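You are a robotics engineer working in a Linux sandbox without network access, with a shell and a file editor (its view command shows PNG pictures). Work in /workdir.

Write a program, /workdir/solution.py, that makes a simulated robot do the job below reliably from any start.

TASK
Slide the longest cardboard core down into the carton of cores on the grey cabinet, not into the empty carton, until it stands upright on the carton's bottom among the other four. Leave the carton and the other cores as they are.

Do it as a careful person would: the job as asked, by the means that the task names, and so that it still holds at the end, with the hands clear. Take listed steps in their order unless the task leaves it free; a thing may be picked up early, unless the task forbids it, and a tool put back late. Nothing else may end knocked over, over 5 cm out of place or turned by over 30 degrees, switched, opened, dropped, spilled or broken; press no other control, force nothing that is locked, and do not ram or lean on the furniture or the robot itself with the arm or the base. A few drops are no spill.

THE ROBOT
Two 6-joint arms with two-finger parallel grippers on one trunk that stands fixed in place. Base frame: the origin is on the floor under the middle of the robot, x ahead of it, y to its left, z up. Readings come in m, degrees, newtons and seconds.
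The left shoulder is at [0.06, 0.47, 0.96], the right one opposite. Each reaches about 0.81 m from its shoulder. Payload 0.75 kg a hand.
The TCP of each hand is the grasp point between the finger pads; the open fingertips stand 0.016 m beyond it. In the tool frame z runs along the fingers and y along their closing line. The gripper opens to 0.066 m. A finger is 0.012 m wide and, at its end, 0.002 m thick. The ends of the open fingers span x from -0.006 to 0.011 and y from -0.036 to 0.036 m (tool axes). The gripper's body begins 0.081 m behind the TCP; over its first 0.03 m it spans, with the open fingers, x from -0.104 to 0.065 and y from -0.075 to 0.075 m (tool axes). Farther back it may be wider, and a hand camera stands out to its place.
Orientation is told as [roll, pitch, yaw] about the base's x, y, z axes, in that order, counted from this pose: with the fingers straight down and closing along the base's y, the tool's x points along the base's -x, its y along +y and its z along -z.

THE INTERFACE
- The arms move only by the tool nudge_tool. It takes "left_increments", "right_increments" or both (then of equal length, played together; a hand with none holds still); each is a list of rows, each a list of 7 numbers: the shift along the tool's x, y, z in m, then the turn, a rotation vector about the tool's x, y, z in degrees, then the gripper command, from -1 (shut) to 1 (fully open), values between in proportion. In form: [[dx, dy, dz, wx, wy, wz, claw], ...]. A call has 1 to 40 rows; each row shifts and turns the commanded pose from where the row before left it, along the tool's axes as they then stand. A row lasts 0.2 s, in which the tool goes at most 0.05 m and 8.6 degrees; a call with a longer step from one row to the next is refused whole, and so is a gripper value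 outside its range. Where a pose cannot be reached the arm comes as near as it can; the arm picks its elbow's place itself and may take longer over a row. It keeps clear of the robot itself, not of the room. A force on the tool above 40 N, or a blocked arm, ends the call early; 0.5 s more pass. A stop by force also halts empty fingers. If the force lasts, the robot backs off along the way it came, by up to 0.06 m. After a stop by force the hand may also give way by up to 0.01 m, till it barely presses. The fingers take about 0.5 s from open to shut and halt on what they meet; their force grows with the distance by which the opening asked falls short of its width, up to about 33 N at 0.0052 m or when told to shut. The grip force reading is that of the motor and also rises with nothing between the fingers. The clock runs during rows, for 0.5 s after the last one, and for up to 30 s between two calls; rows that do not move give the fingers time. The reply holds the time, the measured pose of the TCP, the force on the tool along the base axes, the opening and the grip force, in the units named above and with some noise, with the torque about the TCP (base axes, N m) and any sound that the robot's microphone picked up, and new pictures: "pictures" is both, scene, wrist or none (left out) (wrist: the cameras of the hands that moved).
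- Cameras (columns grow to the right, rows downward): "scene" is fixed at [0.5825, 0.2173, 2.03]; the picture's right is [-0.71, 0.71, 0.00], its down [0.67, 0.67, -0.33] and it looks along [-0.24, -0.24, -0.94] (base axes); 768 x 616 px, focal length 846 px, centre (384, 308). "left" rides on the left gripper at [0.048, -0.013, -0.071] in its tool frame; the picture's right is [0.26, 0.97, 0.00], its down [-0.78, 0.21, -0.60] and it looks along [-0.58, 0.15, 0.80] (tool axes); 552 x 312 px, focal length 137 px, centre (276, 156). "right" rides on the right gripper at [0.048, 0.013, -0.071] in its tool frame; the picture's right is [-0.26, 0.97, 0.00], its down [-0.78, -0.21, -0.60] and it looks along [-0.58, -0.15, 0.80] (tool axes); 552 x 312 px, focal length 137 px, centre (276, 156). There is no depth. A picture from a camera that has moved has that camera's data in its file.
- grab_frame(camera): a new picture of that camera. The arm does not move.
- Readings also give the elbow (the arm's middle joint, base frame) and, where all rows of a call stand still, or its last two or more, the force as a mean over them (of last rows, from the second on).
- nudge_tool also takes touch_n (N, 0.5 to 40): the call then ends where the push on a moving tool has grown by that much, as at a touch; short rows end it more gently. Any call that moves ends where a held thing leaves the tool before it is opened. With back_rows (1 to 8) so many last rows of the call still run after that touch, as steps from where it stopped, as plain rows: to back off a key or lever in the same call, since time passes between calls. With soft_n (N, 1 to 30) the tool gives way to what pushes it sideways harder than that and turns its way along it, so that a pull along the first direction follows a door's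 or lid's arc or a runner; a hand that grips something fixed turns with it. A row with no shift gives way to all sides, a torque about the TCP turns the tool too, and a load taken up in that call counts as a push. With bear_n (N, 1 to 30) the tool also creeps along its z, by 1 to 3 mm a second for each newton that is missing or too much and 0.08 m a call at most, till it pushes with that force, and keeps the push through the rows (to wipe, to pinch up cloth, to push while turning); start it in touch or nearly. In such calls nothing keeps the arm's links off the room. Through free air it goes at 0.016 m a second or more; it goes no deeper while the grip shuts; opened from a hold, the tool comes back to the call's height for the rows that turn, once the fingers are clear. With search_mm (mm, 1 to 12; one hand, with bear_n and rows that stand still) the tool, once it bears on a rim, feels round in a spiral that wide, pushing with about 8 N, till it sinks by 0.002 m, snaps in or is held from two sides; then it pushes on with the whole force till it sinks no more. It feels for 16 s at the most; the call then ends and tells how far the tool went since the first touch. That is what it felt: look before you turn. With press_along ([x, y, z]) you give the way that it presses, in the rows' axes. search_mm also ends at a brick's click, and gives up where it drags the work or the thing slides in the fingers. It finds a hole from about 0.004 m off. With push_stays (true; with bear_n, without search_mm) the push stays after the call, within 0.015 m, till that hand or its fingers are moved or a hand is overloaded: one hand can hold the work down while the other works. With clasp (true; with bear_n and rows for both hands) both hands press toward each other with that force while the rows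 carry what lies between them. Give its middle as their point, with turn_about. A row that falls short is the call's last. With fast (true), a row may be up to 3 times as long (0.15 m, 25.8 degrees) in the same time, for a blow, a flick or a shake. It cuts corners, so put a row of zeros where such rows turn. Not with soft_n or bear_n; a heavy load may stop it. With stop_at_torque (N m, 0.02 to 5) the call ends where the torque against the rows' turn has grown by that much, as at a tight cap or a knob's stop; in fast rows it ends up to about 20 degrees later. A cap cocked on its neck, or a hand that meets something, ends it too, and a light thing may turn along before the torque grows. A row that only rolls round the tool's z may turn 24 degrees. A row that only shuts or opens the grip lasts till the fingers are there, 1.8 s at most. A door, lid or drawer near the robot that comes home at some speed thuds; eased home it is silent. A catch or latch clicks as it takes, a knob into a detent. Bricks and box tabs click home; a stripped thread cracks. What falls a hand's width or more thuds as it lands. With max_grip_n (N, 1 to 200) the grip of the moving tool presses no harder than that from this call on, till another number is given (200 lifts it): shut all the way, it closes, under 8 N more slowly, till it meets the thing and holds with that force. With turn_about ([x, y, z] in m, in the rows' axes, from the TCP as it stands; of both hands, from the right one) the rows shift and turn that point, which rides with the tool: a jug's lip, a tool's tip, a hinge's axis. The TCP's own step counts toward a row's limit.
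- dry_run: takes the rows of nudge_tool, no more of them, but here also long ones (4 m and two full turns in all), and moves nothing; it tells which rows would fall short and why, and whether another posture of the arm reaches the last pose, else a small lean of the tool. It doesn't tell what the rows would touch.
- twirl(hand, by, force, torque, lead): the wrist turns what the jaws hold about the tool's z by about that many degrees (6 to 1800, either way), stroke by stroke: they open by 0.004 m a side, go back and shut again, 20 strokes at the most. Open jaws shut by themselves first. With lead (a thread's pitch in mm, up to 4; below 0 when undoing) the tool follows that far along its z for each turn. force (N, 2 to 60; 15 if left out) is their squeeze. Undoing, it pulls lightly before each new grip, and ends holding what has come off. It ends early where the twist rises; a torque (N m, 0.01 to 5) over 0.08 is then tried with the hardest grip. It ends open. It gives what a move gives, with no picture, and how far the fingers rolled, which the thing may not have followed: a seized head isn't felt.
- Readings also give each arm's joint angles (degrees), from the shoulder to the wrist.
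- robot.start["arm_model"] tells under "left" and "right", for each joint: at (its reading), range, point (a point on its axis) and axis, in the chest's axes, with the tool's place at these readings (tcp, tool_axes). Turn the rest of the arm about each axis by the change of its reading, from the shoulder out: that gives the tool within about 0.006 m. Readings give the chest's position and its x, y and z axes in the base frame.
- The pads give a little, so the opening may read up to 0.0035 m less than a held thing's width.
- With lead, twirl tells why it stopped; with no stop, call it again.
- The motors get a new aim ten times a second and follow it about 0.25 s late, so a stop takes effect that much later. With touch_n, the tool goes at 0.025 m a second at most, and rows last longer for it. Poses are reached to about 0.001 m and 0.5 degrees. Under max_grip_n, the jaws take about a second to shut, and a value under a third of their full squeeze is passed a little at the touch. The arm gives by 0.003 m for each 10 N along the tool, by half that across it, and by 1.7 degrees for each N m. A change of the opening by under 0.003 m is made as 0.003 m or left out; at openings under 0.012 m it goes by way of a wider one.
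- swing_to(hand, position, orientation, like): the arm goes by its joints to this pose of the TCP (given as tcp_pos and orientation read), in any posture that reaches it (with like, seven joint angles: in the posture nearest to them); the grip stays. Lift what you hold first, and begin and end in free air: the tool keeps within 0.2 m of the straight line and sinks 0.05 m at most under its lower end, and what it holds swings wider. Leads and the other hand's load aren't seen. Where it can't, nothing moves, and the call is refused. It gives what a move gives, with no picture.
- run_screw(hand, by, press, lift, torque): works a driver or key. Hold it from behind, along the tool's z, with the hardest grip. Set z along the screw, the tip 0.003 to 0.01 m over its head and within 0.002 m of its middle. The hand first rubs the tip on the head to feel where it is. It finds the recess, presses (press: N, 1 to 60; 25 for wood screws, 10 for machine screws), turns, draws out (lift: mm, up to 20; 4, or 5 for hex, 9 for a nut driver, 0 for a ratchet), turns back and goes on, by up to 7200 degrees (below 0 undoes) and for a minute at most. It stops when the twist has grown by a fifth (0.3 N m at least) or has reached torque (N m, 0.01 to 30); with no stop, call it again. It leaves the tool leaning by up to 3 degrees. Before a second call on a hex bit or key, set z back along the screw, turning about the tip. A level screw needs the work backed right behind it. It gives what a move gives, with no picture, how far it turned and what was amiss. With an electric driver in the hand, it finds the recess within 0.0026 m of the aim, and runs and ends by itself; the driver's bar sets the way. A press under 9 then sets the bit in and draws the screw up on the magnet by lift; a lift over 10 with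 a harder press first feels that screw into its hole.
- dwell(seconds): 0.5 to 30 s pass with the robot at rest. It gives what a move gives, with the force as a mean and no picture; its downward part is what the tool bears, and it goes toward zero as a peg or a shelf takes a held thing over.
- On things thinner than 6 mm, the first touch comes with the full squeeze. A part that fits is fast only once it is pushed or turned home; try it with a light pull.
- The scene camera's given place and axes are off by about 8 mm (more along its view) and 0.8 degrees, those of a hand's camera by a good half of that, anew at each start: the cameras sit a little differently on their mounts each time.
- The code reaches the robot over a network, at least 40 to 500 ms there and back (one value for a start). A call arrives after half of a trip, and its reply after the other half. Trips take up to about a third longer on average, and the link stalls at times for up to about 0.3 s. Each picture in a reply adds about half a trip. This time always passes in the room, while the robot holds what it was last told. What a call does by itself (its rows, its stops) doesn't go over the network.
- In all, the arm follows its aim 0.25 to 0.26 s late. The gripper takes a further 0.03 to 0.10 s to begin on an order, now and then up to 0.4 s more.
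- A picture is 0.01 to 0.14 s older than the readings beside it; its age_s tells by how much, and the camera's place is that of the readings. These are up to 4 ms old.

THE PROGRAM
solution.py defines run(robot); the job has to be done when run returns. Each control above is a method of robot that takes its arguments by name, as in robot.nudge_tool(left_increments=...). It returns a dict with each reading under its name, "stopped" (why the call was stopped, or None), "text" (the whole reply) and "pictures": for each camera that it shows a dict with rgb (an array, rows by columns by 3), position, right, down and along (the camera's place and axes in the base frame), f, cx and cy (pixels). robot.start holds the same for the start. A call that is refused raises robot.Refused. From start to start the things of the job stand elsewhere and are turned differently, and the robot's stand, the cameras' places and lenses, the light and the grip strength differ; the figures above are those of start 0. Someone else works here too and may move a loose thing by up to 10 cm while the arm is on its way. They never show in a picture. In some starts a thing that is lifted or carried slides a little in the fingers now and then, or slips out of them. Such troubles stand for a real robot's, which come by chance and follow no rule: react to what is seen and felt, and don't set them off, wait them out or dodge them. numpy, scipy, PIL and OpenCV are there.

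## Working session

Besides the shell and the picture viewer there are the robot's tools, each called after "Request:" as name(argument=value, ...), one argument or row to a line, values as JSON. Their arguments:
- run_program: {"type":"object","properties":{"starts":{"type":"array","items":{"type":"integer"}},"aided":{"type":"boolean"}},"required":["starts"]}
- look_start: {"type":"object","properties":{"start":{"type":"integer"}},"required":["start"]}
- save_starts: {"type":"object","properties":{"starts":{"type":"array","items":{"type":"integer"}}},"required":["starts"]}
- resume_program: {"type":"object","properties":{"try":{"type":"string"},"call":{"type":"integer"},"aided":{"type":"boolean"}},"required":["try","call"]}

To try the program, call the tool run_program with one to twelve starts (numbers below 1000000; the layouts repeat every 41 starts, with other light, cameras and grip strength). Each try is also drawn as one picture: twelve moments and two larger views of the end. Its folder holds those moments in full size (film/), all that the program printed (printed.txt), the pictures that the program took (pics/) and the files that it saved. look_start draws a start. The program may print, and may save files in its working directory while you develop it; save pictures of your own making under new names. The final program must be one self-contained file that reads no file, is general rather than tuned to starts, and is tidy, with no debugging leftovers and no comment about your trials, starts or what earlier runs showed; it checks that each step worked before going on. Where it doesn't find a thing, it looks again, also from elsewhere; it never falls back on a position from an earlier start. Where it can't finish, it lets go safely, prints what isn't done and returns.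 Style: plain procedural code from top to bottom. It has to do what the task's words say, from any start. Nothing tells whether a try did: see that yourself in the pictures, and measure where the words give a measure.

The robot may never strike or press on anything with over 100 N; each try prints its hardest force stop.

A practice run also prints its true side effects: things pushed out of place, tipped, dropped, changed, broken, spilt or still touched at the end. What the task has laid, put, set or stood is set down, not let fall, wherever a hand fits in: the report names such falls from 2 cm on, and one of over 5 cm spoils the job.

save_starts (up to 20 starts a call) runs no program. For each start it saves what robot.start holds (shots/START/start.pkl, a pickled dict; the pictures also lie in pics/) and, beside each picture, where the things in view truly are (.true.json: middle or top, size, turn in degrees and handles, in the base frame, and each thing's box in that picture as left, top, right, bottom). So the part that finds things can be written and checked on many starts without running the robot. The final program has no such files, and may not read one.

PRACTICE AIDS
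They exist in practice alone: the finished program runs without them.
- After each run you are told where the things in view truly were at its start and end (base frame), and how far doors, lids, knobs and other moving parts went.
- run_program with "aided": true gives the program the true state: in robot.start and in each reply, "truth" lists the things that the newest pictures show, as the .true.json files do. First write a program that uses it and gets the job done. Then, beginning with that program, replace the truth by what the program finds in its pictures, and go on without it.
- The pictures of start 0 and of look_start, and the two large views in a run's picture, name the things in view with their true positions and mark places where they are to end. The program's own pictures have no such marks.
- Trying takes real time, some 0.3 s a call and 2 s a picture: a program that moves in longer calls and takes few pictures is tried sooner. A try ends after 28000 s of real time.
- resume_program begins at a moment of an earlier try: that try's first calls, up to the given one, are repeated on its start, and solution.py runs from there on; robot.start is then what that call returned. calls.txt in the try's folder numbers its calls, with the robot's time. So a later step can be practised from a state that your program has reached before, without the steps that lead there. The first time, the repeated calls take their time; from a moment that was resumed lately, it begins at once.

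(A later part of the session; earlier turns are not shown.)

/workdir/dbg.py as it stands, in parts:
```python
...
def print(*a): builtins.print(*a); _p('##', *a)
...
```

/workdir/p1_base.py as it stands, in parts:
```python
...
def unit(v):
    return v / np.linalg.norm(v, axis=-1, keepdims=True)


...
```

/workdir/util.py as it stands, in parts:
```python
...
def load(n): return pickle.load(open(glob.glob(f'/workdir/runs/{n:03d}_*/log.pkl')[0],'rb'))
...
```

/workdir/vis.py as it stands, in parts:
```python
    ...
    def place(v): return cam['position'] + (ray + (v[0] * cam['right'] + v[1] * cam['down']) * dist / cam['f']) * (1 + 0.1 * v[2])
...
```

```bash
cd /workdir && cat runs/010_*/out.txt
```

```text
  go l #1 t5 z1.452 err [ 7.  0. -7.] F23 w0.0660 s0.538
  go l #3 t10 z1.463 err [-3. -3.  3.] F7 w0.0660 s0.540
  go r #5 t18 z1.456 err [ 2. -7. -4.] F10 w0.0660 s0.537
  go r #7 t22 z1.459 err [ 0. -0. -0.] F6 w0.0660 s0.538
  go l #9 t29 z1.387 err [-2. -1.  1.] F11 w0.0660 s0.567
  go l #11 t31 z1.388 err [-1.  2.  2.] F27 w0.0660 s0.570
  go l #13 t34 z1.380 err [ 4.  0. -5.] F26 w0.0660 s0.567
  mount left m0.55
  go r #15 t42 z1.382 err [-5.  3.  4.] F24 w0.0660 s0.572
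  go r #17 t45 z1.381 err [-1.  0.  3.] F7 w0.0660 s0.572
  go r #19 t47 z1.369 err [ 4. -2. -9.] F4 w0.0660 s0.571
  mount right m0.60
  rings 29 [7, 6, 7, 5, 2]
  rings 29 [7, 6, 6, 6, 2]
  carton match 0.43
survey top [0.416, 0.099, 1.24] carton [0.46, -0.234, 89.37] true [0.413, 0.1, 1.095] [0.457, -0.23] t 48.2
   cores [ -1. -99. 264.] [ 79. -48. 238.] [ 79.  23. 264.] [ 79.  93. 239.]
    left [-0.1  0.1 -0.2 -1.  -0.  -2.4 -0.6 -1.3  1.7] 6 [ 3.4  2.3 -7.7]
    right [ 0.7 -0.1  0.   0.3 -2.6 -5.5  1.3  1.8  0.8] 6 [-0.5  4.9 -1.1]
choose right None
  go r #23 t67 z1.347 err [-3.  8.  8.] F8 w0.0660 s0.498
  go r #24 t70 z1.200 err [ 4. -3.  0.] F8 w0.0660 s0.418
  see [-42.1   6.1 122.3] [-0.3 -0.8] m0.66 worldtilt 0.9 true-mid [2.1 1.2 5.4] tilt 0 zfoot 0.950
  go r #26 t74 z1.196 err [ 0.  2. -6.] F18 w0.0660 s0.483
  see [-44.3  -1.9  45.1] [-0.   0.7] m0.58 worldtilt 0.4 true-mid [0.4 0.  1.4] tilt 0 zfoot 0.950
  go r #28 t77 z1.198 err [ 1. -1. -2.] F22 w0.0660 s0.527
  see [-48.9  -0.8  -1.6] [ 0.3 -0.3] m0.57 worldtilt 0.6 true-mid [ 7.4  0.9 -1. ] tilt 0 zfoot 0.950
  go r #31 t82 z1.229 err [ 1.  0. -5.] F9 w0.0508 s0.542
  see [-48.1  -0.8  -1.9] [ 0.3 -0. ] m0.58 worldtilt 0.3 true-mid [ 6.7  1.5 -1. ] tilt 0 zfoot 0.980
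  moved False
  go r #35 t90 z1.406 err [-4. -0.  6.] F28 w0.0508 s0.577
  see [-48.7  -1.   -1.8] [ 0.4 -0.4] m0.56 worldtilt 0.4 true-mid [ 6.4  2.6 -0.2] tilt 1 zfoot 1.158
  go r #37 t94 z1.395 err [ 1. -1. -3.] F21 w0.0508 s0.522
  see [-47.5  -1.1  -2.5] [0.6 0.1] m0.57 worldtilt 0.3 true-mid [ 5.   3.2 -1.4] tilt 0 zfoot 1.148
  go r #39 t97 z1.395 err [-1. -2.  1.] F17 w0.0508 s0.498
  see [-48.9  -1.4  -1.8] [ 0.6 -0.2] m0.55 worldtilt 1.0 true-mid [ 6.   3.1 -1.7] tilt 1 zfoot 1.148
  go r #41 t105 z1.222 err [-4.  1.  2.] F7 w0.0508 s0.354
  see [-48.8  -1.4  -2. ] [ 0.6 -0.1] m0.55 worldtilt 0.9 true-mid [ 5.8  0.8 -1.2] tilt 1 zfoot 0.975
  go r #43 t108 z1.210 err [-0.  1.  1.] F6 w0.0508 s0.348
  go r #44 t109 z1.202 err [ 0. -1. -1.] F7 w0.0508 s0.344
set_down [0.43, -0.224, 0.954] foot err [-1.8  1.4 -0.5] len 0.297 [0.428, -0.223, 1.1] 0 [0.955, 1.246]
  go r #47 t116 z1.350 err [-2. -2. -3.] F9 w0.0660 s0.411
  go r #48 t119 z1.463 err [-3.  1.  2.] F21 w0.0660 s0.538
  go l #49 t121 z1.393 err [-5. -3.  5.] F11 w0.0660 s0.571
  go l #51 t124 z1.381 err [ 3.  2. -6.] F27 w0.0660 s0.565
  go l #53 t126 z1.392 err [-1.  1.  5.] F26 w0.0660 s0.570
  go r #55 t134 z1.379 err [-1.  3.  0.] F24 w0.0660 s0.572
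  go r #57 t137 z1.378 err [ 2. -4. -1.] F15 w0.0660 s0.572
  go r #59 t140 z1.376 err [ 3.  0. -3.] F12 w0.0660 s0.572
  rings 32 [7, 6, 7, 5, 2]
  rings 32 [7, 6, 6, 6, 2]
  carton match 0.37
survey top [0.43, -0.225, 1.241] carton [0.46, -0.234, -90.619] true [0.428, -0.222, 1.099] [0.457, -0.23] t 140.5
   cores [ -1. -99. 262.] [ 79. -49. 237.] [ 79.  21. 262.] [ 80.  92. 237.]
    left [-0.3 -0.1 -0.1 -1.2  0.  -2.4 -0.6 -0.9  0.6] 6 [ 3.4  2.3 -7.7]
    right [ 0.6 -0.1  0.1  0.3 -2.6 -5.5  0.9  1.5 -0.4] 6 [-0.5  4.9 -1.1]
## Done: the longest core stands upright in the carton with the other four.
real 230 s, cpu 16 s
  go l #1 t8 z1.449 err [  8.  -7. -11.] F21 w0.0659 s0.535
  go l #3 t13 z1.466 err [-5.  2.  6.] F7 w0.0659 s0.541
  go r #5 t20 z1.456 err [ 4. -1. -4.] F22 w0.0659 s0.539
  go r #7 t25 z1.464 err [-3.  2.  4.] F15 w0.0659 s0.539
  go l #9 t32 z1.388 err [-1.  1.  2.] F3 w0.0659 s0.568
  go l #11 t34 z1.386 err [-2.  1. -0.] F24 w0.0659 s0.569
  go l #13 t38 z1.382 err [ 3. -1. -4.] F8 w0.0659 s0.566
  mount left m0.57
  go r #15 t46 z1.377 err [-2.  1. -1.] F15 w0.0659 s0.572
  go r #17 t49 z1.377 err [ 4.  1. -1.] F20 w0.0659 s0.572
  go r #19 t52 z1.379 err [-1. -4.  0.] F5 w0.0659 s0.572
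  mount right m0.59
  rings 33 [7, 7, 6, 6, 5]
  rings 33 [7, 7, 6, 6, 5]
  carton match 0.40
survey top [0.499, 0.178, 1.24] carton [0.461, -0.098, 90.723] true [0.505, 0.163, 1.095] [0.46, -0.11] t 53.3
   cores [ -0. -97. 266.] [ 78. -46. 240.] [ 77.  24. 265.] [ 76.  94. 240.]
    left [-0.   0.2  0.1  2.6  3.3 -1.8 -1.6  1.  -0.9] 6 [-4.3  7.3  6.4]
    right [-0.3 -0.  -0.2 -1.7  5.  -1.9  1.7  0.8  2. ] 6 [ -1.6   5.3 -10.2]
choose left None
  go l #23 t70 z1.341 err [5. 1. 1.] F16 w0.0659 s0.426
  go l #24 t73 z1.207 err [-5. -0.  6.] F8 w0.0659 s0.312
  see [-27.    1.  124.5] [-0.1 -1.7] m0.55 worldtilt 1.1 true-mid [ -4.  -10.3  26.2] tilt 0 zfoot 0.950
  go l #26 t77 z1.190 err [ 2.  0. -6.] F14 w0.0659 s0.360
  see [-50.7   1.   54.7] [-1.4  0.7] m0.54 worldtilt 0.4 true-mid [ 0.2 -7.5 12.1] tilt 0 zfoot 0.950
  go l #28 t80 z1.199 err [-0.  1. -1.] F15 w0.0659 s0.373
  see [-41.7   0.1  45. ] [-1.2  0.4] m0.55 worldtilt 0.5 true-mid [ 0.6 -7.6 12.2] tilt 0 zfoot 0.950
  go l #30 t83 z1.199 err [ 1. -2. -2.] F16 w0.0659 s0.412
  see [-43.5   1.2  -2.5] [-1.   0.4] m0.44 worldtilt 0.3 true-mid [ 2.1 -7.8  9.8] tilt 0 zfoot 0.950
  go l #33 t88 z1.225 err [ 4. -2. -9.] F10 w0.0508 s0.433
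  see [-45.3   1.3  -2. ] [-1.1  0. ] m0.47 worldtilt 1.2 true-mid [ 3.8 -7.7 10.3] tilt 2 zfoot 0.975
  moved False
  go l #37 t96 z1.404 err [-8. -1.  7.] F21 w0.0508 s0.534
  see [-40.8   1.   -3.6] [-0.7  1.1] m0.48 worldtilt 1.9 true-mid [ 0.4 -6.1  9.7] tilt 2 zfoot 1.153
  go l #39 t101 z1.397 err [ 4. -1. -4.] F31 w0.0508 s0.577
  see [-42.3   0.9  -3.1] [-0.7  0.7] m0.50 worldtilt 3.5 true-mid [ 3.3 -6.5  9.1] tilt 3 zfoot 1.145
  go l #41 t106 z1.270 err [ 0.  4. -4.] F29 w0.0508 s0.576
  see [-45.    1.   -1.9] [-0.6 -0.6] m0.47 worldtilt 1.3 true-mid [ 5.8 -8.9 10.7] tilt 1 zfoot 1.018
  go l #43 t110 z1.213 err [ 4. -1. -6.] F30 w0.0508 s0.554
  see [-45.4   1.1  -1.7] [-0.8 -0.4] m0.44 worldtilt 1.0 true-mid [  6.9 -10.3  10.2] tilt 1 zfoot 0.960
  go l #45 t113 z1.206 err [-1. -0. -2.] F28 w0.0508 s0.545
  go l #46 t115 z1.206 err [-1. -0.  5.] F6 w0.0508 s0.545
  go l #47 t116 z1.206 err [-1. -1.  6.] F18 w0.0508 s0.544
set_down [0.441, -0.098, 0.954] foot err [ 4.8 -0.8  5.3] len 0.292 [0.442, -0.108, 1.1] 2 [0.954, 1.246]
  go l #50 t124 z1.351 err [ 1. -4. -1.] F9 w0.0657 s0.543
  go l #51 t126 z1.466 err [-6. -3.  7.] F20 w0.0657 s0.540
  go l #52 t133 z1.389 err [-3.  2.  4.] F25 w0.0657 s0.569
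  go l #54 t136 z1.377 err [ 2. -1. -8.] F1 w0.0657 s0.565
  go l #56 t139 z1.393 err [-4.  1.  8.] F23 w0.0657 s0.571
  go r #58 t143 z1.374 err [ 0.  4. -6.] F9 w0.0659 s0.571
  go r #60 t146 z1.388 err [-2. -1.  7.] F19 w0.0659 s0.574
  go r #62 t150 z1.376 err [ 1. -2. -4.] F1 w0.0659 s0.570
  rings 33 [7, 7, 6, 6, 5]
  rings 33 [7, 7, 6, 6, 5]
  carton match 0.41
survey top [0.447, -0.093, 1.242] carton [0.463, -0.097, 91.216] true [0.447, -0.107, 1.099] [0.46, -0.11] t 150.8
   cores [ -0. -99. 264.] [ 78. -47. 239.] [ 77.  23. 263.] [ 75.  93. 238.]
    left [-0.1  0.1  0.2  2.4  3.4 -1.8 -1.9  2.1 -2.3] 6 [-4.3  7.3  6.4]
    right [-0.3 -0.1 -0.1 -1.8  5.  -2.2  1.9  0.   0.4] 6 [ -1.6   5.3 -10.2]
## Done: the longest core stands upright in the carton with the other four.
real 258 s, cpu 15 s
```

Request:
run_program(
  starts=[9,10,11,13,14,15,16,17,18,19,20,24],
  aided=true,
)

```text
start 9: the program ran to its end; ended at 154 s after 62 calls; force stops 0; side effects: none; picture: runs/011_start9/film.png
truly, at the start (base frame, m): cardboard core middle [0.438, 0.239, 1.095], turned -142.0 degrees; scrap carton top [0.493, -0.13, 0.954], turned 90.0 degrees; cardboard core middle [0.493, -0.23, 1.086], turned 90.0 degrees; cardboard core middle [0.573, -0.18, 1.074], turned 90.0 degrees; tube carton middle [0.493, -0.13, 1.035], turned 90.0 degrees
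truly, at the end (base frame, m): cardboard core middle [0.478, -0.118, 1.099], turned -165.0 degrees; cardboard core middle [0.493, -0.23, 1.086], turned 90.0 degrees; cardboard core middle [0.573, -0.18, 1.074], turned 90.0 degrees
Done: the longest core stands upright in the carton with the other four.

start 10: the program ran to its end; ended at 148 s after 61 calls; force stops 0; side effects: none; picture: runs/011_start10/film.png
truly, at the start (base frame, m): cardboard core middle [0.441, 0.099, 1.095], turned -100.0 degrees; scrap carton top [0.46, -0.218, 0.954], turned 90.0 degrees; cardboard core middle [0.46, -0.318, 1.086], turned 90.0 degrees; tube carton middle [0.46, -0.218, 1.035], turned 90.0 degrees; cardboard core middle [0.54, -0.198, 1.086], turned 90.0 degrees; cardboard core middle [0.54, -0.128, 1.074], turned 90.0 degrees; cardboard core middle [0.54, -0.268, 1.074], turned 90.0 degrees
truly, at the end (base frame, m): cardboard core middle [0.417, -0.207, 1.099], turned -119.0 degrees; scrap carton top [0.46, -0.218, 0.954], turned 90.0 degrees; cardboard core middle [0.46, -0.318, 1.086], turned 90.0 degrees; cardboard core middle [0.54, -0.268, 1.074], turned 90.0 degrees; cardboard core middle [0.54, -0.198, 1.086], turned 90.0 degrees; tube carton middle [0.46, -0.218, 1.035], turned 90.0 degrees; cardboard core middle [0.54, -0.128, 1.074], turned 90.0 degrees
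Done: the longest core stands upright in the carton with the other four.

start 11: the program ran to its end; ended at 148 s after 63 calls; force stops 0; side effects: none; picture: runs/011_start11/film.png
truly, at the start (base frame, m): cardboard core middle [0.475, 0.092, 1.095], turned -83.0 degrees; scrap carton top [0.46, -0.203, 0.954], turned 90.0 degrees; cardboard core middle [0.46, -0.303, 1.086], turned 90.0 degrees; tube carton middle [0.46, -0.203, 1.035], turned 90.0 degrees; cardboard core middle [0.54, -0.183, 1.086], turned 90.0 degrees; cardboard core middle [0.54, -0.253, 1.074], turned 90.0 degrees; cardboard core middle [0.54, -0.113, 1.074], turned 90.0 degrees
truly, at the end (base frame, m): cardboard core middle [0.417, -0.194, 1.099], turned -98.0 degrees; scrap carton top [0.46, -0.203, 0.954], turned 90.0 degrees; cardboard core middle [0.46, -0.303, 1.086], turned 90.0 degrees; cardboard core middle [0.54, -0.253, 1.074], turned 90.0 degrees; cardboard core middle [0.54, -0.183, 1.086], turned 90.0 degrees; tube carton middle [0.46, -0.203, 1.035], turned 90.0 degrees
Done: the longest core stands upright in the carton with the other four.

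start 13: the program ran to its end; ended at 139 s after 63 calls; force stops 0; side effects: none; picture: runs/011_start13/film.png
truly, at the start (base frame, m): cardboard core middle [0.378, -0.035, 1.095], turned -121.0 degrees; scrap carton top [0.51, -0.239, 0.954], turned 90.0 degrees; cardboard core middle [0.51, -0.339, 1.086], turned 90.0 degrees; tube carton middle [0.51, -0.239, 1.035], turned 90.0 degrees; cardboard core middle [0.59, -0.289, 1.074], turned 90.0 degrees; cardboard core middle [0.59, -0.219, 1.086], turned 90.0 degrees; cardboard core middle [0.59, -0.149, 1.074], turned 90.0 degrees
truly, at the end (base frame, m): cardboard core middle [0.48, -0.222, 1.099], turned -144.0 degrees; scrap carton top [0.51, -0.239, 0.954], turned 90.0 degrees; cardboard core middle [0.51, -0.339, 1.086], turned 90.0 degrees; cardboard core middle [0.59, -0.289, 1.074], turned 90.0 degrees; cardboard core middle [0.59, -0.219, 1.086], turned 90.0 degrees; tube carton middle [0.51, -0.239, 1.035], turned 90.0 degrees; cardboard core middle [0.59, -0.149, 1.074], turned 90.0 degrees
Done: the longest core stands upright in the carton with the other four.

start 14: the program ran to its end; ended at 168 s after 63 calls; force stops 0; side effects: none; picture: runs/011_start14/film.png
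truly, at the start (base frame, m): cardboard core middle [0.458, 0.128, 1.095], turned -166.0 degrees; scrap carton top [0.56, -0.196, 0.954], turned 90.0 degrees; cardboard core middle [0.56, -0.296, 1.086], turned 90.0 degrees; tube carton middle [0.56, -0.196, 1.035], turned 90.0 degrees; cardboard core middle [0.64, -0.246, 1.074], turned 90.0 degrees
truly, at the end (base frame, m): cardboard core middle [0.531, -0.181, 1.099], turned 169.0 degrees; cardboard core middle [0.56, -0.296, 1.086], turned 90.0 degrees; cardboard core middle [0.64, -0.246, 1.074], turned 90.0 degrees; cardboard core middle [0.64, -0.176, 1.086], turned 90.0 degrees; tube carton middle [0.56, -0.196, 1.035], turned 90.0 degrees
Done: the longest core stands upright in the carton with the other four.

start 15: the program ran to its end; ended at 159 s after 63 calls; force stops 0; side effects: none; picture: runs/011_start15/film.png
truly, at the start (base frame, m): cardboard core middle [0.545, 0.039, 1.095], turned 1.0 degrees; scrap carton top [0.51, -0.189, 0.954], turned 90.0 degrees; cardboard core middle [0.51, -0.289, 1.086], turned 90.0 degrees; tube carton middle [0.51, -0.189, 1.035], turned 90.0 degrees; cardboard core middle [0.59, -0.169, 1.086], turned 90.0 degrees; cardboard core middle [0.59, -0.239, 1.074], turned 90.0 degrees; cardboard core middle [0.59, -0.099, 1.074], turned 90.0 degrees
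truly, at the end (base frame, m): cardboard core middle [0.482, -0.171, 1.099], turned -11.0 degrees; scrap carton top [0.51, -0.189, 0.954], turned 90.0 degrees; cardboard core middle [0.51, -0.289, 1.086], turned 90.0 degrees; cardboard core middle [0.59, -0.239, 1.074], turned 90.0 degrees; cardboard core middle [0.59, -0.169, 1.086], turned 90.0 degrees; tube carton middle [0.51, -0.189, 1.035], turned 90.0 degrees
Done: the longest core stands upright in the carton with the other four.

start 16: the program ran to its end; ended at 139 s after 63 calls; force stops 0; side effects: none; picture: runs/011_start16/film.png
truly, at the start (base frame, m): cardboard core middle [0.606, 0.141, 1.095], turned -5.0 degrees; scrap carton top [0.56, -0.133, 0.954], turned 90.0 degrees; cardboard core middle [0.56, -0.233, 1.086], turned 90.0 degrees
truly, at the end (base frame, m): cardboard core middle [0.529, -0.072, 1.099], turned -24.0 degrees; scrap carton top [0.56, -0.133, 0.954], turned 90.0 degrees; cardboard core middle [0.56, -0.233, 1.086], turned 90.0 degrees; cardboard core middle [0.64, -0.183, 1.074], turned 90.0 degrees
Done: the longest core stands upright in the carton with the other four.

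start 17: the program ran to its end; ended at 206 s after 102 calls; force stops 0; side effects: none; picture: runs/011_start17/film.png
truly, at the start (base frame, m): cardboard core middle [0.477, 0.151, 1.095], turned -172.0 degrees; scrap carton top [0.46, -0.19, 0.954], turned 90.0 degrees; cardboard core middle [0.46, -0.29, 1.086], turned 90.0 degrees; cardboard core middle [0.54, -0.24, 1.074], turned 90.0 degrees; tube carton middle [0.46, -0.19, 1.035], turned 90.0 degrees; cardboard core middle [0.54, -0.17, 1.086], turned 90.0 degrees; cardboard core middle [0.54, -0.1, 1.074], turned 90.0 degrees
truly, at the end (base frame, m): cardboard core middle [0.431, -0.143, 1.099], turned 169.0 degrees; cardboard core middle [0.46, -0.29, 1.086], turned 90.0 degrees; cardboard core middle [0.54, -0.24, 1.074], turned 90.0 degrees; cardboard core middle [0.54, -0.17, 1.086], turned 90.0 degrees; tube carton middle [0.46, -0.19, 1.035], turned 90.0 degrees
Looking again: the core slid in the fingers
Done: the longest core stands upright in the carton with the other four.

start 18: the program ran to its end; ended at 143 s after 64 calls; force stops 0; side effects: none; picture: runs/011_start18/film.png
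truly, at the start (base frame, m): cardboard core middle [0.52, 0.17, 1.095], turned 75.0 degrees; scrap carton top [0.51, -0.059, 0.954], turned 90.0 degrees; cardboard core middle [0.51, -0.159, 1.086], turned 90.0 degrees
truly, at the end (base frame, m): cardboard core middle [0.506, -0.063, 1.099], turned 60.0 degrees; scrap carton top [0.51, -0.059, 0.954], turned 90.0 degrees; cardboard core middle [0.51, -0.159, 1.086], turned 90.0 degrees
Done: the longest core stands upright in the carton with the other four.

start 19: the program ran to its end; ended at 147 s after 66 calls; force stops 0; side effects: none; picture: runs/011_start19/film.png
truly, at the start (base frame, m): cardboard core middle [0.373, 0.09, 1.095], turned 51.0 degrees; scrap carton top [0.51, -0.158, 0.954], turned 90.0 degrees; cardboard core middle [0.51, -0.258, 1.086], turned 90.0 degrees; cardboard core middle [0.59, -0.208, 1.074], turned 90.0 degrees; tube carton middle [0.51, -0.158, 1.035], turned 90.0 degrees; cardboard core middle [0.59, -0.138, 1.086], turned 90.0 degrees
truly, at the end (base frame, m): cardboard core middle [0.468, -0.147, 1.099], turned 28.0 degrees; scrap carton top [0.51, -0.158, 0.954], turned 90.0 degrees; cardboard core middle [0.51, -0.258, 1.086], turned 90.0 degrees; cardboard core middle [0.59, -0.208, 1.074], turned 90.0 degrees; cardboard core middle [0.59, -0.138, 1.086], turned 90.0 degrees
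Done: the longest core stands upright in the carton with the other four.

start 20: the program ran to its end; ended at 139 s after 63 calls; force stops 0; side effects: none; picture: runs/011_start20/film.png
truly, at the start (base frame, m): cardboard core middle [0.622, 0.248, 1.095], turned -39.0 degrees; scrap carton top [0.56, -0.058, 0.954], turned 90.0 degrees; cardboard core middle [0.56, -0.158, 1.086], turned 90.0 degrees
truly, at the end (base frame, m): cardboard core middle [0.557, -0.056, 1.099], turned -62.0 degrees; scrap carton top [0.56, -0.058, 0.954], turned 90.0 degrees; cardboard core middle [0.56, -0.158, 1.086], turned 90.0 degrees
Done: the longest core stands upright in the carton with the other four.

start 24: the program ran to its end; ended at 216 s after 100 calls; force stops 0; side effects: none; picture: runs/011_start24/film.png
truly, at the start (base frame, m): cardboard core middle [0.494, 0.145, 1.095], turned -34.0 degrees; scrap carton top [0.51, -0.199, 0.954], turned 90.0 degrees; cardboard core middle [0.51, -0.299, 1.086], turned 90.0 degrees; tube carton middle [0.51, -0.199, 1.035], turned 90.0 degrees; cardboard core middle [0.59, -0.249, 1.074], turned 90.0 degrees; cardboard core middle [0.59, -0.179, 1.086], turned 90.0 degrees
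truly, at the end (base frame, m): cardboard core middle [0.483, -0.187, 1.099], turned -61.0 degrees; cardboard core middle [0.51, -0.299, 1.086], turned 90.0 degrees; cardboard core middle [0.59, -0.249, 1.074], turned 90.0 degrees; cardboard core middle [0.59, -0.179, 1.086], turned 90.0 degrees; tube carton middle [0.51, -0.199, 1.035], turned 90.0 degrees
Done: the longest core stands upright in the carton with the other four.
```

```bash
cd /workdir; for d in runs/011_*; do echo "== $d"; grep -E '^(!!|##|survey|choose|set_down|Trace|  see None|  moved True|  mount|  carton)' $d/out.txt | cut -c1-220; done
```

```text
== runs/011_start10
  mount left m0.57
  mount right m0.54
  carton match 0.46
survey top [0.436, 0.096, 1.239] carton [0.457, -0.22, -90.041] true [0.441, 0.099, 1.095] [0.46, -0.218] t 50.1
choose right None
set_down [0.417, -0.21, 0.954] foot err [-2.4  1.9  0.2] len 0.294 [0.418, -0.208, 1.101] 0 [0.956, 1.246]
  carton match 0.43
survey top [0.416, -0.208, 1.241] carton [0.459, -0.219, 90.108] true [0.417, -0.207, 1.099] [0.46, -0.218] t 147.8
## Done: the longest core stands upright in the carton with the other four.
== runs/011_start11
  mount left m0.59
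  mount right m0.61
  carton match 0.46
survey top [0.473, 0.094, 1.239] carton [0.459, -0.202, -90.41] true [0.475, 0.092, 1.095] [0.46, -0.203] t 49.7
choose right None
set_down [0.419, -0.192, 0.954] foot err [-3.3  2.7  0.3] len 0.295 [0.417, -0.193, 1.099] 0 [0.954, 1.244]
  carton match 0.44
survey top [0.415, -0.191, 1.241] carton [0.459, -0.2, 89.805] true [0.417, -0.194, 1.099] [0.46, -0.203] t 147.9
## Done: the longest core stands upright in the carton with the other four.
== runs/011_start13
  mount left m0.63
  mount right m0.62
  carton match 0.40
survey top [0.37, -0.039, 1.239] carton [0.501, -0.244, -90.149] true [0.378, -0.035, 1.095] [0.51, -0.239] t 46.5
choose right None
set_down [0.471, -0.224, 0.954] foot err [ 0.7 -0.6 -0.2] len 0.295 [0.478, -0.222, 1.099] 1 [0.954, 1.245]
  carton match 0.41
survey top [0.472, -0.226, 1.24] carton [0.502, -0.241, 89.702] true [0.48, -0.222, 1.099] [0.51, -0.239] t 138.5
## Done: the longest core stands upright in the carton with the other four.
== runs/011_start14
  mount left m0.61
  mount right m0.64
  carton match 0.44
survey top [0.449, 0.126, 1.239] carton [0.554, -0.195, 90.014] true [0.458, 0.128, 1.095] [0.56, -0.196] t 55.0
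choose right None
set_down [0.524, -0.175, 0.954] foot err [2.6 0.2 1.5] len 0.293 [0.529, -0.18, 1.099] 1 [0.954, 1.245]
!! STOP 48 None ["right hand out of reach, approached as far as the arm can: row 12 (row 12: the arm can't take that pose from this posture; short by 0.009 m and 0.0 degrees)", "right joints allow a turn about the tool's
  carton match 0.42
survey top [0.527, -0.179, 1.24] carton [0.556, -0.194, -89.939] true [0.531, -0.181, 1.099] [0.56, -0.196] t 166.7
## Done: the longest core stands upright in the carton with the other four.
== runs/011_start15
  mount left m0.63
  mount right m0.60
  carton match 0.44
survey top [0.539, 0.033, 1.239] carton [0.504, -0.196, 89.7] true [0.545, 0.039, 1.095] [0.51, -0.189] t 53.4
choose right None
!! STOP 41 None ["right hand out of reach, approached as far as the arm can: row 22 (row 22: the arm can't take that pose from this posture; short by 0.006 m and 0.0 degrees)", "right joints allow a turn about the tool's
set_down [0.474, -0.176, 0.954] foot err [0.9 1.1 1.3] len 0.295 [0.48, -0.17, 1.099] 1 [0.954, 1.245]
  carton match 0.43
survey top [0.479, -0.178, 1.241] carton [0.507, -0.195, 89.94] true [0.482, -0.171, 1.099] [0.51, -0.189] t 158.0
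## Done: the longest core stands upright in the carton with the other four.
== runs/011_start16
  mount left m0.63
  mount right m0.65
  carton match 0.48
survey top [0.604, 0.137, 1.239] carton [0.56, -0.135, -90.186] true [0.606, 0.141, 1.095] [0.56, -0.133] t 48.6
choose left None
!! STOP 23 None ["left hand out of reach, approached as far as the arm can: row 7 (row 7: the arm can't take that pose from this posture; short by 0.019 m and 0.0 degrees)", "left joints allow a turn about the tool's z o
set_down [0.53, -0.075, 0.954] foot err [-0.4 -0.  -2.8] len 0.297 [0.527, -0.068, 1.1] 2 [0.954, 1.246]
  carton match 0.46
survey top [0.529, -0.075, 1.241] carton [0.561, -0.134, 89.856] true [0.529, -0.072, 1.099] [0.56, -0.133] t 138.9
## Done: the longest core stands upright in the carton with the other four.
== runs/011_start17
  mount left m0.57
  mount right m0.59
  carton match 0.45
survey top [0.482, 0.158, 1.238] carton [0.467, -0.186, -89.748] true [0.477, 0.151, 1.095] [0.46, -0.19] t 45.5
choose left None
set_down [0.49, 0.16, 0.95] foot err [4.8 1.2 3.6] len 0.293 [0.482, 0.152, 1.096] 1 [0.95, 1.241]
## Looking again: the core slid in the fingers
  carton match 0.45
survey top [0.488, 0.164, 1.238] carton [0.467, -0.186, -89.756] true [0.483, 0.156, 1.095] [0.46, -0.19] t 118.1
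choose left None
!! STOP 61 None ["left hand out of reach, approached as far as the arm can: row 7 (row 7: the arm can't take that pose from this posture; short by 0.014 m and 0.0 degrees)", "left joints allow a turn about the tool's z o
set_down [0.447, -0.136, 0.954] foot err [ 4.4 -4.   3.6] len 0.291 [0.429, -0.146, 1.099] 1 [0.954, 1.245]
  carton match 0.43
survey top [0.438, -0.139, 1.241] carton [0.469, -0.185, 90.075] true [0.431, -0.143, 1.099] [0.46, -0.19] t 205.4
## Done: the longest core stands upright in the carton with the other four.
== runs/011_start18
  mount left m0.61
  mount right m0.65
  carton match 0.45
survey top [0.526, 0.165, 1.239] carton [0.516, -0.065, 89.464] true [0.52, 0.17, 1.095] [0.51, -0.059] t 49.0
choose left None
set_down [0.506, -0.075, 0.954] foot err [2.5 1.5 0.7] len 0.295 [0.503, -0.067, 1.1] 1 [0.954, 1.245]
  carton match 0.46
survey top [0.512, -0.071, 1.241] carton [0.516, -0.067, 89.44] true [0.506, -0.063, 1.099] [0.51, -0.059] t 142.2
## Done: the longest core stands upright in the carton with the other four.
== runs/011_start19
  mount left m0.64
  mount right m0.60
  carton match 0.44
survey top [0.371, 0.09, 1.239] carton [0.509, -0.159, -90.032] true [0.373, 0.09, 1.095] [0.51, -0.158] t 47.1
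choose right None
!! STOP 24 None ["right hand out of reach, approached as far as the arm can: row 7 (row 7: the arm can't take that pose from this posture; short by 0.018 m and 0.0 degrees)", "right joints allow a turn about the tool's z
set_down [0.469, -0.149, 0.954] foot err [-1.7  2.5 -0.1] len 0.295 [0.469, -0.146, 1.101] 0 [0.956, 1.247]
  carton match 0.44
survey top [0.466, -0.149, 1.241] carton [0.509, -0.159, 89.892] true [0.468, -0.147, 1.099] [0.51, -0.158] t 146.5
## Done: the longest core stands upright in the carton with the other four.
== runs/011_start20
  mount left m0.54
  mount right m0.58
  carton match 0.50
survey top [0.619, 0.245, 1.239] carton [0.558, -0.063, 90.027] true [0.622, 0.248, 1.095] [0.0, 0.0] t 49.4
choose left None
set_down [0.548, -0.063, 0.954] foot err [2.8 2.9 2.7] len 0.293 [0.552, -0.056, 1.1] 2 [0.954, 1.246]
  carton match 0.48
survey top [0.555, -0.061, 1.241] carton [0.558, -0.063, -90.069] true [0.557, -0.056, 1.099] [0.56, -0.058] t 138.6
## Done: the longest core stands upright in the carton with the other four.
== runs/011_start24
  mount left m0.57
  mount right m0.66
  carton match 0.45
survey top [0.495, 0.14, 1.24] carton [0.511, -0.204, 89.658] true [0.494, 0.145, 1.095] [0.51, -0.199] t 47.1
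choose left [0.5 0.  0.9]
set_down [0.459, 0.001, 0.95] foot err [ 5.  -0.6  4.3] len 0.294 [0.459, 0.005, 1.096] 2 [0.95, 1.242]
  carton match 0.43
survey top [0.464, -0.002, 1.24] carton [0.511, -0.204, -90.5] true [0.464, 0.003, 1.095] [0.51, -0.199] t 126.7
choose right None
set_down [0.481, -0.184, 0.954] foot err [ 1.4 -2.7 -1.1] len 0.297 [0.482, -0.184, 1.1] 1 [0.955, 1.245]
  carton match 0.44
survey top [0.484, -0.19, 1.241] carton [0.513, -0.203, 89.612] true [0.483, -0.187, 1.099] [0.51, -0.199] t 216.2
## Done: the longest core stands upright in the carton with the other four.
== runs/011_start9
  mount left m0.59
  mount right m0.61
  carton match 0.44
survey top [0.434, 0.236, 1.24] carton [0.492, -0.132, -89.954] true [0.438, 0.239, 1.095] [0.493, -0.13] t 52.3
choose left None
set_down [0.472, -0.122, 0.954] foot err [ 3.9  1.1 -0.9] len 0.295 [0.477, -0.118, 1.099] 1 [0.954, 1.245]
  carton match 0.42
survey top [0.476, -0.119, 1.242] carton [0.492, -0.131, -89.828] true [0.478, -0.118, 1.099] [0.493, -0.13] t 153.1
## Done: the longest core stands upright in the carton with the other four.
```

```bash
cd /workdir && cat > sh.py <<'EOF'
import pickle,sys,glob,numpy as np
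d=sys.argv[1]; L=pickle.load(open(f'runs/{d}/log.pkl','rb'))
for i in range(int(sys.argv[2]),int(sys.argv[3])+1):
    n,k,r=L[i]
    for h in ('left','right'):
        if h+'_increments' in k: print(i,h,len(k[h+'_increments']),r['clock'],r[h+'_joint angles'],r[h+'_tcp_pos'])
    if 'out of reach' in r['text'] or r['stopped']: print('    ',[l for l in r['text'].split('\n') if not l.startswith(('left_', 'right_', 'chest', 'clock'))])
EOF
python3 sh.py 011_start14 45 51; python3 sh.py 011_start15 37 46; python3 sh.py 011_start16 21 32; python3 sh.py 011_start19 21 33; python3 sh.py 011_start17 59 66; sed -n 20,50p runs/011_start17/out.txt
```

```text
45 right 3 127.2 [32.3, -0.3, 0.0, 102.0, -2.8, -13.5, -1.2] [0.5247, -0.1734, 1.2057]
46 right 1 128.3 [32.3, -0.3, 0.0, 102.0, -2.8, -13.5, -1.2] [0.5247, -0.1734, 1.2058]
47 right 3 130.3 [32.3, -0.3, 0.0, 102.3, -3.1, -13.5, -1.0] [0.5242, -0.1737, 1.2034]
48 right 20 133.7 [32.1, -13.7, 0.0, 103.5, -10.7, -0.6, 6.4] [0.4721, -0.2115, 1.2692]
     ["right hand out of reach, approached as far as the arm can: row 12 (row 12: the arm can't take that pose from this posture; short by 0.009 m and 0.0 degrees)", "right joints allow a turn about the tool's z of: [230.0, -300.0]"]
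49 right 12 137.1 [32.8, -21.0, 0.0, 93.1, 0.2, 15.6, -4.3] [0.4239, -0.2354, 1.362]
50 right 9 139.8 [31.7, -16.6, 0.0, 65.2, 0.2, 39.0, -3.0] [0.3964, -0.2614, 1.4717]
51 left 9 142.6 [52.9, -9.7, 0.0, 52.9, -2.1, 77.0, 163.6] [0.2987, 0.1667, 1.3842]
37 right 13 101.7 [41.4, -0.2, 0.0, 62.3, 5.2, 26.3, -2.5] [0.4471, -0.1179, 1.4063]
38 right 1 102.8 [41.4, -0.2, 0.0, 62.3, 5.2, 26.3, -2.5] [0.4472, -0.1179, 1.4062]
39 right 7 105.3 [34.0, -3.3, 0.0, 66.8, 5.8, 25.2, -2.3] [0.4782, -0.1777, 1.4018]
40 right 1 106.3 [34.0, -3.3, 0.0, 66.8, 5.8, 25.2, -2.3] [0.4782, -0.1777, 1.4018]
41 right 32 111.8 [34.4, -9.5, 0.0, 97.6, 13.3, 0.5, -10.2] [0.4798, -0.1822, 1.2802]
     ["right hand out of reach, approached as far as the arm can: row 22 (row 22: the arm can't take that pose from this posture; short by 0.006 m and 0.0 degrees)", "right joints allow a turn about the tool's z of: [340.0, -350.0]"]
42 right 12 115.1 [34.2, -9.5, 0.0, 107.4, 4.2, -10.3, -1.6] [0.4799, -0.1875, 1.2322]
43 right 1 116.2 [34.2, -9.5, 0.0, 107.4, 4.2, -10.3, -1.6] [0.4799, -0.1875, 1.2322]
44 right 7 118.7 [34.4, -8.6, 0.0, 109.4, 2.5, -13.6, -0.2] [0.4803, -0.1844, 1.2188]
45 right 5 120.5 [34.2, -8.1, 0.0, 110.4, 2.8, -14.6, -0.3] [0.4824, -0.1854, 1.2091]
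46 right 2 121.7 [34.4, -8.1, 0.0, 110.7, 4.2, -15.3, -1.8] [0.482, -0.1852, 1.209]
22 left 40 63.7 [32.8, -11.3, 0.0, 88.2, -5.0, 12.3, 1.5] [0.4754, 0.207, 1.3366]
23 left 11 65.7 [32.3, -11.4, 0.0, 100.2, -11.9, 0.9, 8.1] [0.4821, 0.2041, 1.2731]
     ["left hand out of reach, approached as far as the arm can: row 7 (row 7: the arm can't take that pose from this posture; short by 0.019 m and 0.0 degrees)", "left joints allow a turn about the tool's z of: [340.0, -350.0]"]
24 left 8 68.0 [32.5, -7.6, 0.0, 111.7, -2.5, -14.8, -0.3] [0.4887, 0.1937, 1.1946]
25 left 1 68.9 [32.5, -7.6, 0.0, 111.7, -2.7, -14.8, -0.2] [0.4886, 0.1935, 1.1945]
26 left 10 71.8 [32.0, 6.4, 0.0, 93.7, -4.5, -10.9, 1.4] [0.5568, 0.1564, 1.2023]
27 left 1 72.6 [32.0, 6.4, 0.0, 93.6, -4.5, -10.9, 1.4] [0.5569, 0.1564, 1.2024]
28 left 2 73.9 [32.6, 7.1, 0.0, 92.4, -3.5, -10.8, 0.7] [0.5571, 0.1492, 1.2054]
29 left 1 74.7 [32.6, 7.1, 0.0, 92.4, -3.4, -10.8, 0.7] [0.5572, 0.1492, 1.2055]
30 left 7 77.0 [32.4, 16.2, 0.0, 80.0, -3.5, -7.3, 0.5] [0.5982, 0.1262, 1.2033]
31 left 3 78.4 [32.4, 16.2, 0.0, 79.9, -3.3, -7.1, 0.3] [0.5983, 0.1262, 1.2033]
32 left 1 79.3 [32.4, 16.2, 0.0, 79.9, -3.3, -7.1, 0.3] [0.5983, 0.1262, 1.2033]
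22 right 40 63.1 [61.4, -15.7, 0.0, 69.9, 0.1, 34.9, -1.9] [0.2603, -0.1019, 1.4434]
23 right 6 64.9 [61.2, -11.3, 0.0, 87.9, -1.1, 12.5, 0.1] [0.2977, -0.0399, 1.3389]
24 right 11 67.0 [60.4, -11.3, 0.0, 100.2, -3.6, 0.5, 2.3] [0.3066, -0.0357, 1.2742]
     ["right hand out of reach, approached as far as the arm can: row 7 (row 7: the arm can't take that pose from this posture; short by 0.018 m and 0.0 degrees)", "right joints allow a turn about the tool's z of: [350.0, -340.0]"]
25 right 8 69.4 [60.8, -7.9, 0.0, 111.2, 2.4, -13.9, -2.9] [0.3104, -0.0261, 1.1977]
26 right 1 70.2 [60.8, -7.9, 0.0, 111.3, 2.4, -14.0, -2.9] [0.3103, -0.0261, 1.1976]
27 right 11 73.2 [60.1, 7.5, 0.0, 91.7, 1.3, -10.4, -1.8] [0.3565, 0.0449, 1.2053]
28 right 1 74.0 [60.1, 7.6, 0.0, 91.6, 1.3, -10.3, -1.8] [0.3569, 0.0452, 1.2059]
29 right 3 75.6 [60.5, 7.6, 0.0, 92.1, 1.5, -10.7, -1.9] [0.3531, 0.0466, 1.2024]
30 right 1 76.4 [60.5, 7.6, 0.0, 92.2, 0.9, -10.8, -1.5] [0.3527, 0.0468, 1.2024]
31 right 3 77.8 [60.3, 7.6, 0.0, 91.6, 3.1, -9.9, -3.7] [0.3567, 0.0453, 1.204]
32 right 1 78.7 [60.3, 7.6, 0.0, 91.6, 3.2, -9.9, -3.8] [0.3568, 0.0452, 1.204]
33 right 8 81.0 [60.4, 16.7, 0.0, 78.1, 4.3, -6.2, -4.9] [0.3782, 0.0872, 1.2104]
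59 left 40 131.8 [35.6, -32.6, 0.0, 104.2, 2.0, 18.6, 5.5] [0.3618, 0.2515, 1.3392]
60 left 1 132.5 [35.7, -32.6, 0.0, 104.2, 1.4, 18.6, 5.9] [0.362, 0.2517, 1.339]
61 left 10 134.5 [34.7, -33.4, 0.0, 122.4, -0.4, 0.9, 7.7] [0.376, 0.2514, 1.249]
     ["left hand out of reach, approached as far as the arm can: row 7 (row 7: the arm can't take that pose from this posture; short by 0.014 m and 0.0 degrees)", "left joints allow a turn about the tool's z of: [350.0, -340.0]"]
62 left 7 136.5 [35.1, -30.2, 0.0, 130.8, 6.3, -10.2, 1.7] [0.3853, 0.2461, 1.1929]
63 left 1 137.3 [35.1, -30.2, 0.0, 130.8, 6.2, -10.2, 1.8] [0.3852, 0.246, 1.1927]
64 left 10 140.0 [33.2, -15.3, 0.0, 118.3, 4.0, -12.3, 3.8] [0.4547, 0.2149, 1.1958]
65 left 1 140.7 [33.2, -15.3, 0.0, 118.2, 4.2, -12.3, 3.6] [0.4551, 0.2148, 1.1959]
66 left 2 141.8 [33.5, -15.0, 0.0, 117.8, 5.7, -12.9, 2.1] [0.4561, 0.213, 1.1992]
choose left None
  go l #23 t61 z1.339 err [ 1. -0.  1.] F15 w0.0660 s0.414
  go l #24 t63 z1.202 err [-2.  3.  4.] F4 w0.0660 s0.306
  see [-41.1  11.6 125.5] [-1.4  0.2] m0.52 worldtilt 1.1 true-mid [  3.9 -21.    5.2] tilt 0 zfoot 0.950
  go l #26 t67 z1.201 err [ 1.  0. -3.] F15 w0.0660 s0.363
  see [-42.7  -4.1  46.3] [-1.5  0.2] m0.53 worldtilt 1.0 true-mid [  3.3 -16.7   4. ] tilt 0 zfoot 0.950
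  go l #28 t69 z1.203 err [ 0.  1. -0.] F15 w0.0660 s0.366
  see [-41.4  -0.2  45.4] [-1.6 -0.2] m0.54 worldtilt 1.2 true-mid [  4.3 -16.1   3.7] tilt 0 zfoot 0.950
  go l #30 t72 z1.202 err [ 0. -1. -2.] F16 w0.0660 s0.404
  see [-40.    1.1  -3.9] [-1.2  1.7] m0.54 worldtilt 1.5 true-mid [  2.7 -17.   -1. ] tilt 0 zfoot 0.950
  go l #33 t78 z1.237 err [-0. -1. -0.] F17 w0.0506 s0.435
  see [-8.5  0.3 -6.3] [-0.5  3.1] m0.56 worldtilt 1.6 true-mid [  4.8 -11.4  -0.8] tilt 2 zfoot 0.950
  go l #35 t80 z1.268 err [ 0.  5. -1.] F19 w0.0506 s0.461
  see [-8.8  0.4 -6. ] [-0.5  2.8] m0.56 worldtilt 0.7 true-mid [  4.8 -16.7  -0.7] tilt 2 zfoot 0.981
  go l #37 t82 z1.250 err [ 1. -2. -2.] F19 w0.0506 s0.448
  see [-8.9  0.4 -6.1] [-0.4  3.1] m0.57 worldtilt 0.8 true-mid [  5.  -12.9  -0.9] tilt 1 zfoot 0.963
  go l #39 t85 z1.240 err [ 1. -1. -1.] F18 w0.0506 s0.442
  go l #40 t86 z1.237 err [-1.  1.  3.] F17 w0.0506 s0.438
  go l #41 t88 z1.237 err [-1.  1.  5.] F12 w0.0506 s0.437
set_down [0.49, 0.16, 0.95] foot err [4.8 1.2 3.6] len 0.293 [0.482, 0.152, 1.096] 1 [0.95, 1.241]
## Looking again: the core slid in the fingers
  go l #44 t94 z1.381 err [-0. -2. -2.] F11 w0.0656 s0.484
  go l #45 t96 z1.465 err [-4.  1.  4.] F15 w0.0656 s0.539
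  go l #46 t103 z1.388 err [ 1. -1.  0.] F26 w0.0656 s0.569
  go l #48 t106 z1.387 err [ 2.  0. -1.] F24 w0.0656 s0.569
  go l #50 t108 z1.388 err [-1. -1. -0.] F25 w0.0656 s0.567
  go r #52 t112 z1.377 err [-1.  3. -3.] F8 w0.0660 s0.571
  go r #54 t115 z1.386 err [ 1. -1.  6.] F16 w0.0660 s0.574
  go r #56 t117 z1.375 err [ 3. -2. -5.] F20 w0.0660 s0.571
  rings 30 [7, 7, 6, 5, 4]
  rings 30 [7, 7, 6, 5, 4]
```

```bash
cd /workdir && cat > acc.py <<'EOF'
import glob,re,sys,pickle,numpy as np
np.set_printoptions(precision=0,suppress=True)
exec(open('p1_base.py').read())
num=lambda s:np.array([float(x) for x in re.findall(r'-?\d+\.?\d*',s)])
for d in sorted(sum([glob.glob(f'runs/{a}_*') for a in sys.argv[1:]],[])):
    L=open(d+'/out.txt').read().split('\n')
    i=[k for k,l in enumerate(L) if l.startswith('choose')][-1]; hand=L[i].split()[1]
    sv=num([l for l in L[:i] if l.startswith('survey')][-1]); top,car,tt,tc=sv[:3],sv[3:6],sv[6:9],sv[9:11]
    if not tc.any(): continue
    sd=num([l for l in L[i:] if l.startswith('set_down')][0]); place,ferr,true=sd[:3],sd[3:6],sd[7:10]
    fin=num([l for l in L[i:] if l.startswith('survey')][-1])[6:9]
    see=[l for l in L[i:] if l.startswith('  see')]; tm=num(see[1].split('true-mid')[1])[:3]
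    sh=np.array([.06,.47 if hand=='left' else -.47]); u=unit(top[:2]-sh); A=np.array([u,[-u[1],u[0]]])
    pick=A@(tt[:2]-top[:2])*1000-tm[[2,1]]   # seen - surveyed (radial, lateral)
    u=unit(place[:2]-sh); B=np.array([u,[-u[1],u[0]]])
    rel=B@((true[:2]-tc)-(place[:2]+ferr[:2]/1000-car[:2]))*1000
    print(d,hand,'seen-surveyed',pick,'placed-meant',rel,'sum',pick+rel,'final',B@((fin[:2]-tc)-(place[:2]-car[:2]))*1000)
EOF
python3 acc.py 010 011
```

```text
runs/010_start12 right seen-surveyed [-2.  3.] placed-meant [-0. -5.] sum [-2. -2.] final [-0. -2.]
runs/010_start2 left seen-surveyed [ 1. -2.] placed-meant [-4. -1.] sum [-3. -2.] final [1. 7.]
runs/011_start10 right seen-surveyed [ 1. -2.] placed-meant [-1. -2.] sum [ 0. -4.] final [-2.  3.]
runs/011_start11 right seen-surveyed [-0.  1.] placed-meant [-1. -2.] sum [-2. -1.] final [-3.  1.]
runs/011_start13 right seen-surveyed [1. 2.] placed-meant [-4. -1.] sum [-3.  1.] final [-2. -3.]
runs/011_start14 right seen-surveyed [4. 2.] placed-meant [-5. -2.] sum [-1.  0.] final [-2. -5.]
runs/011_start15 right seen-surveyed [ 0. -1.] placed-meant [-2. -1.] sum [-2. -2.] final [ 0. -3.]
runs/011_start16 left seen-surveyed [-3.  1.] placed-meant [-5.  1.] sum [-8.  2.] final [-1. -0.]
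runs/011_start17 left seen-surveyed [-2. 10.] placed-meant [ -7. -14.] sum [-8. -4.] final [-2. -9.]
runs/011_start18 left seen-surveyed [ 1. -5.] placed-meant [-0.  1.] sum [ 1. -4.] final [-1.  8.]
runs/011_start19 right seen-surveyed [-2. -1.] placed-meant [ 0. -1.] sum [-2. -2.] final [-1.  2.]
runs/011_start24 right seen-surveyed [1. 3.] placed-meant [-1. -2.] sum [-0.  0.] final [-2. -8.]
runs/011_start9 left seen-surveyed [-3.  0.] placed-meant [-1.  1.] sum [-3.  1.] final [1. 5.]
```

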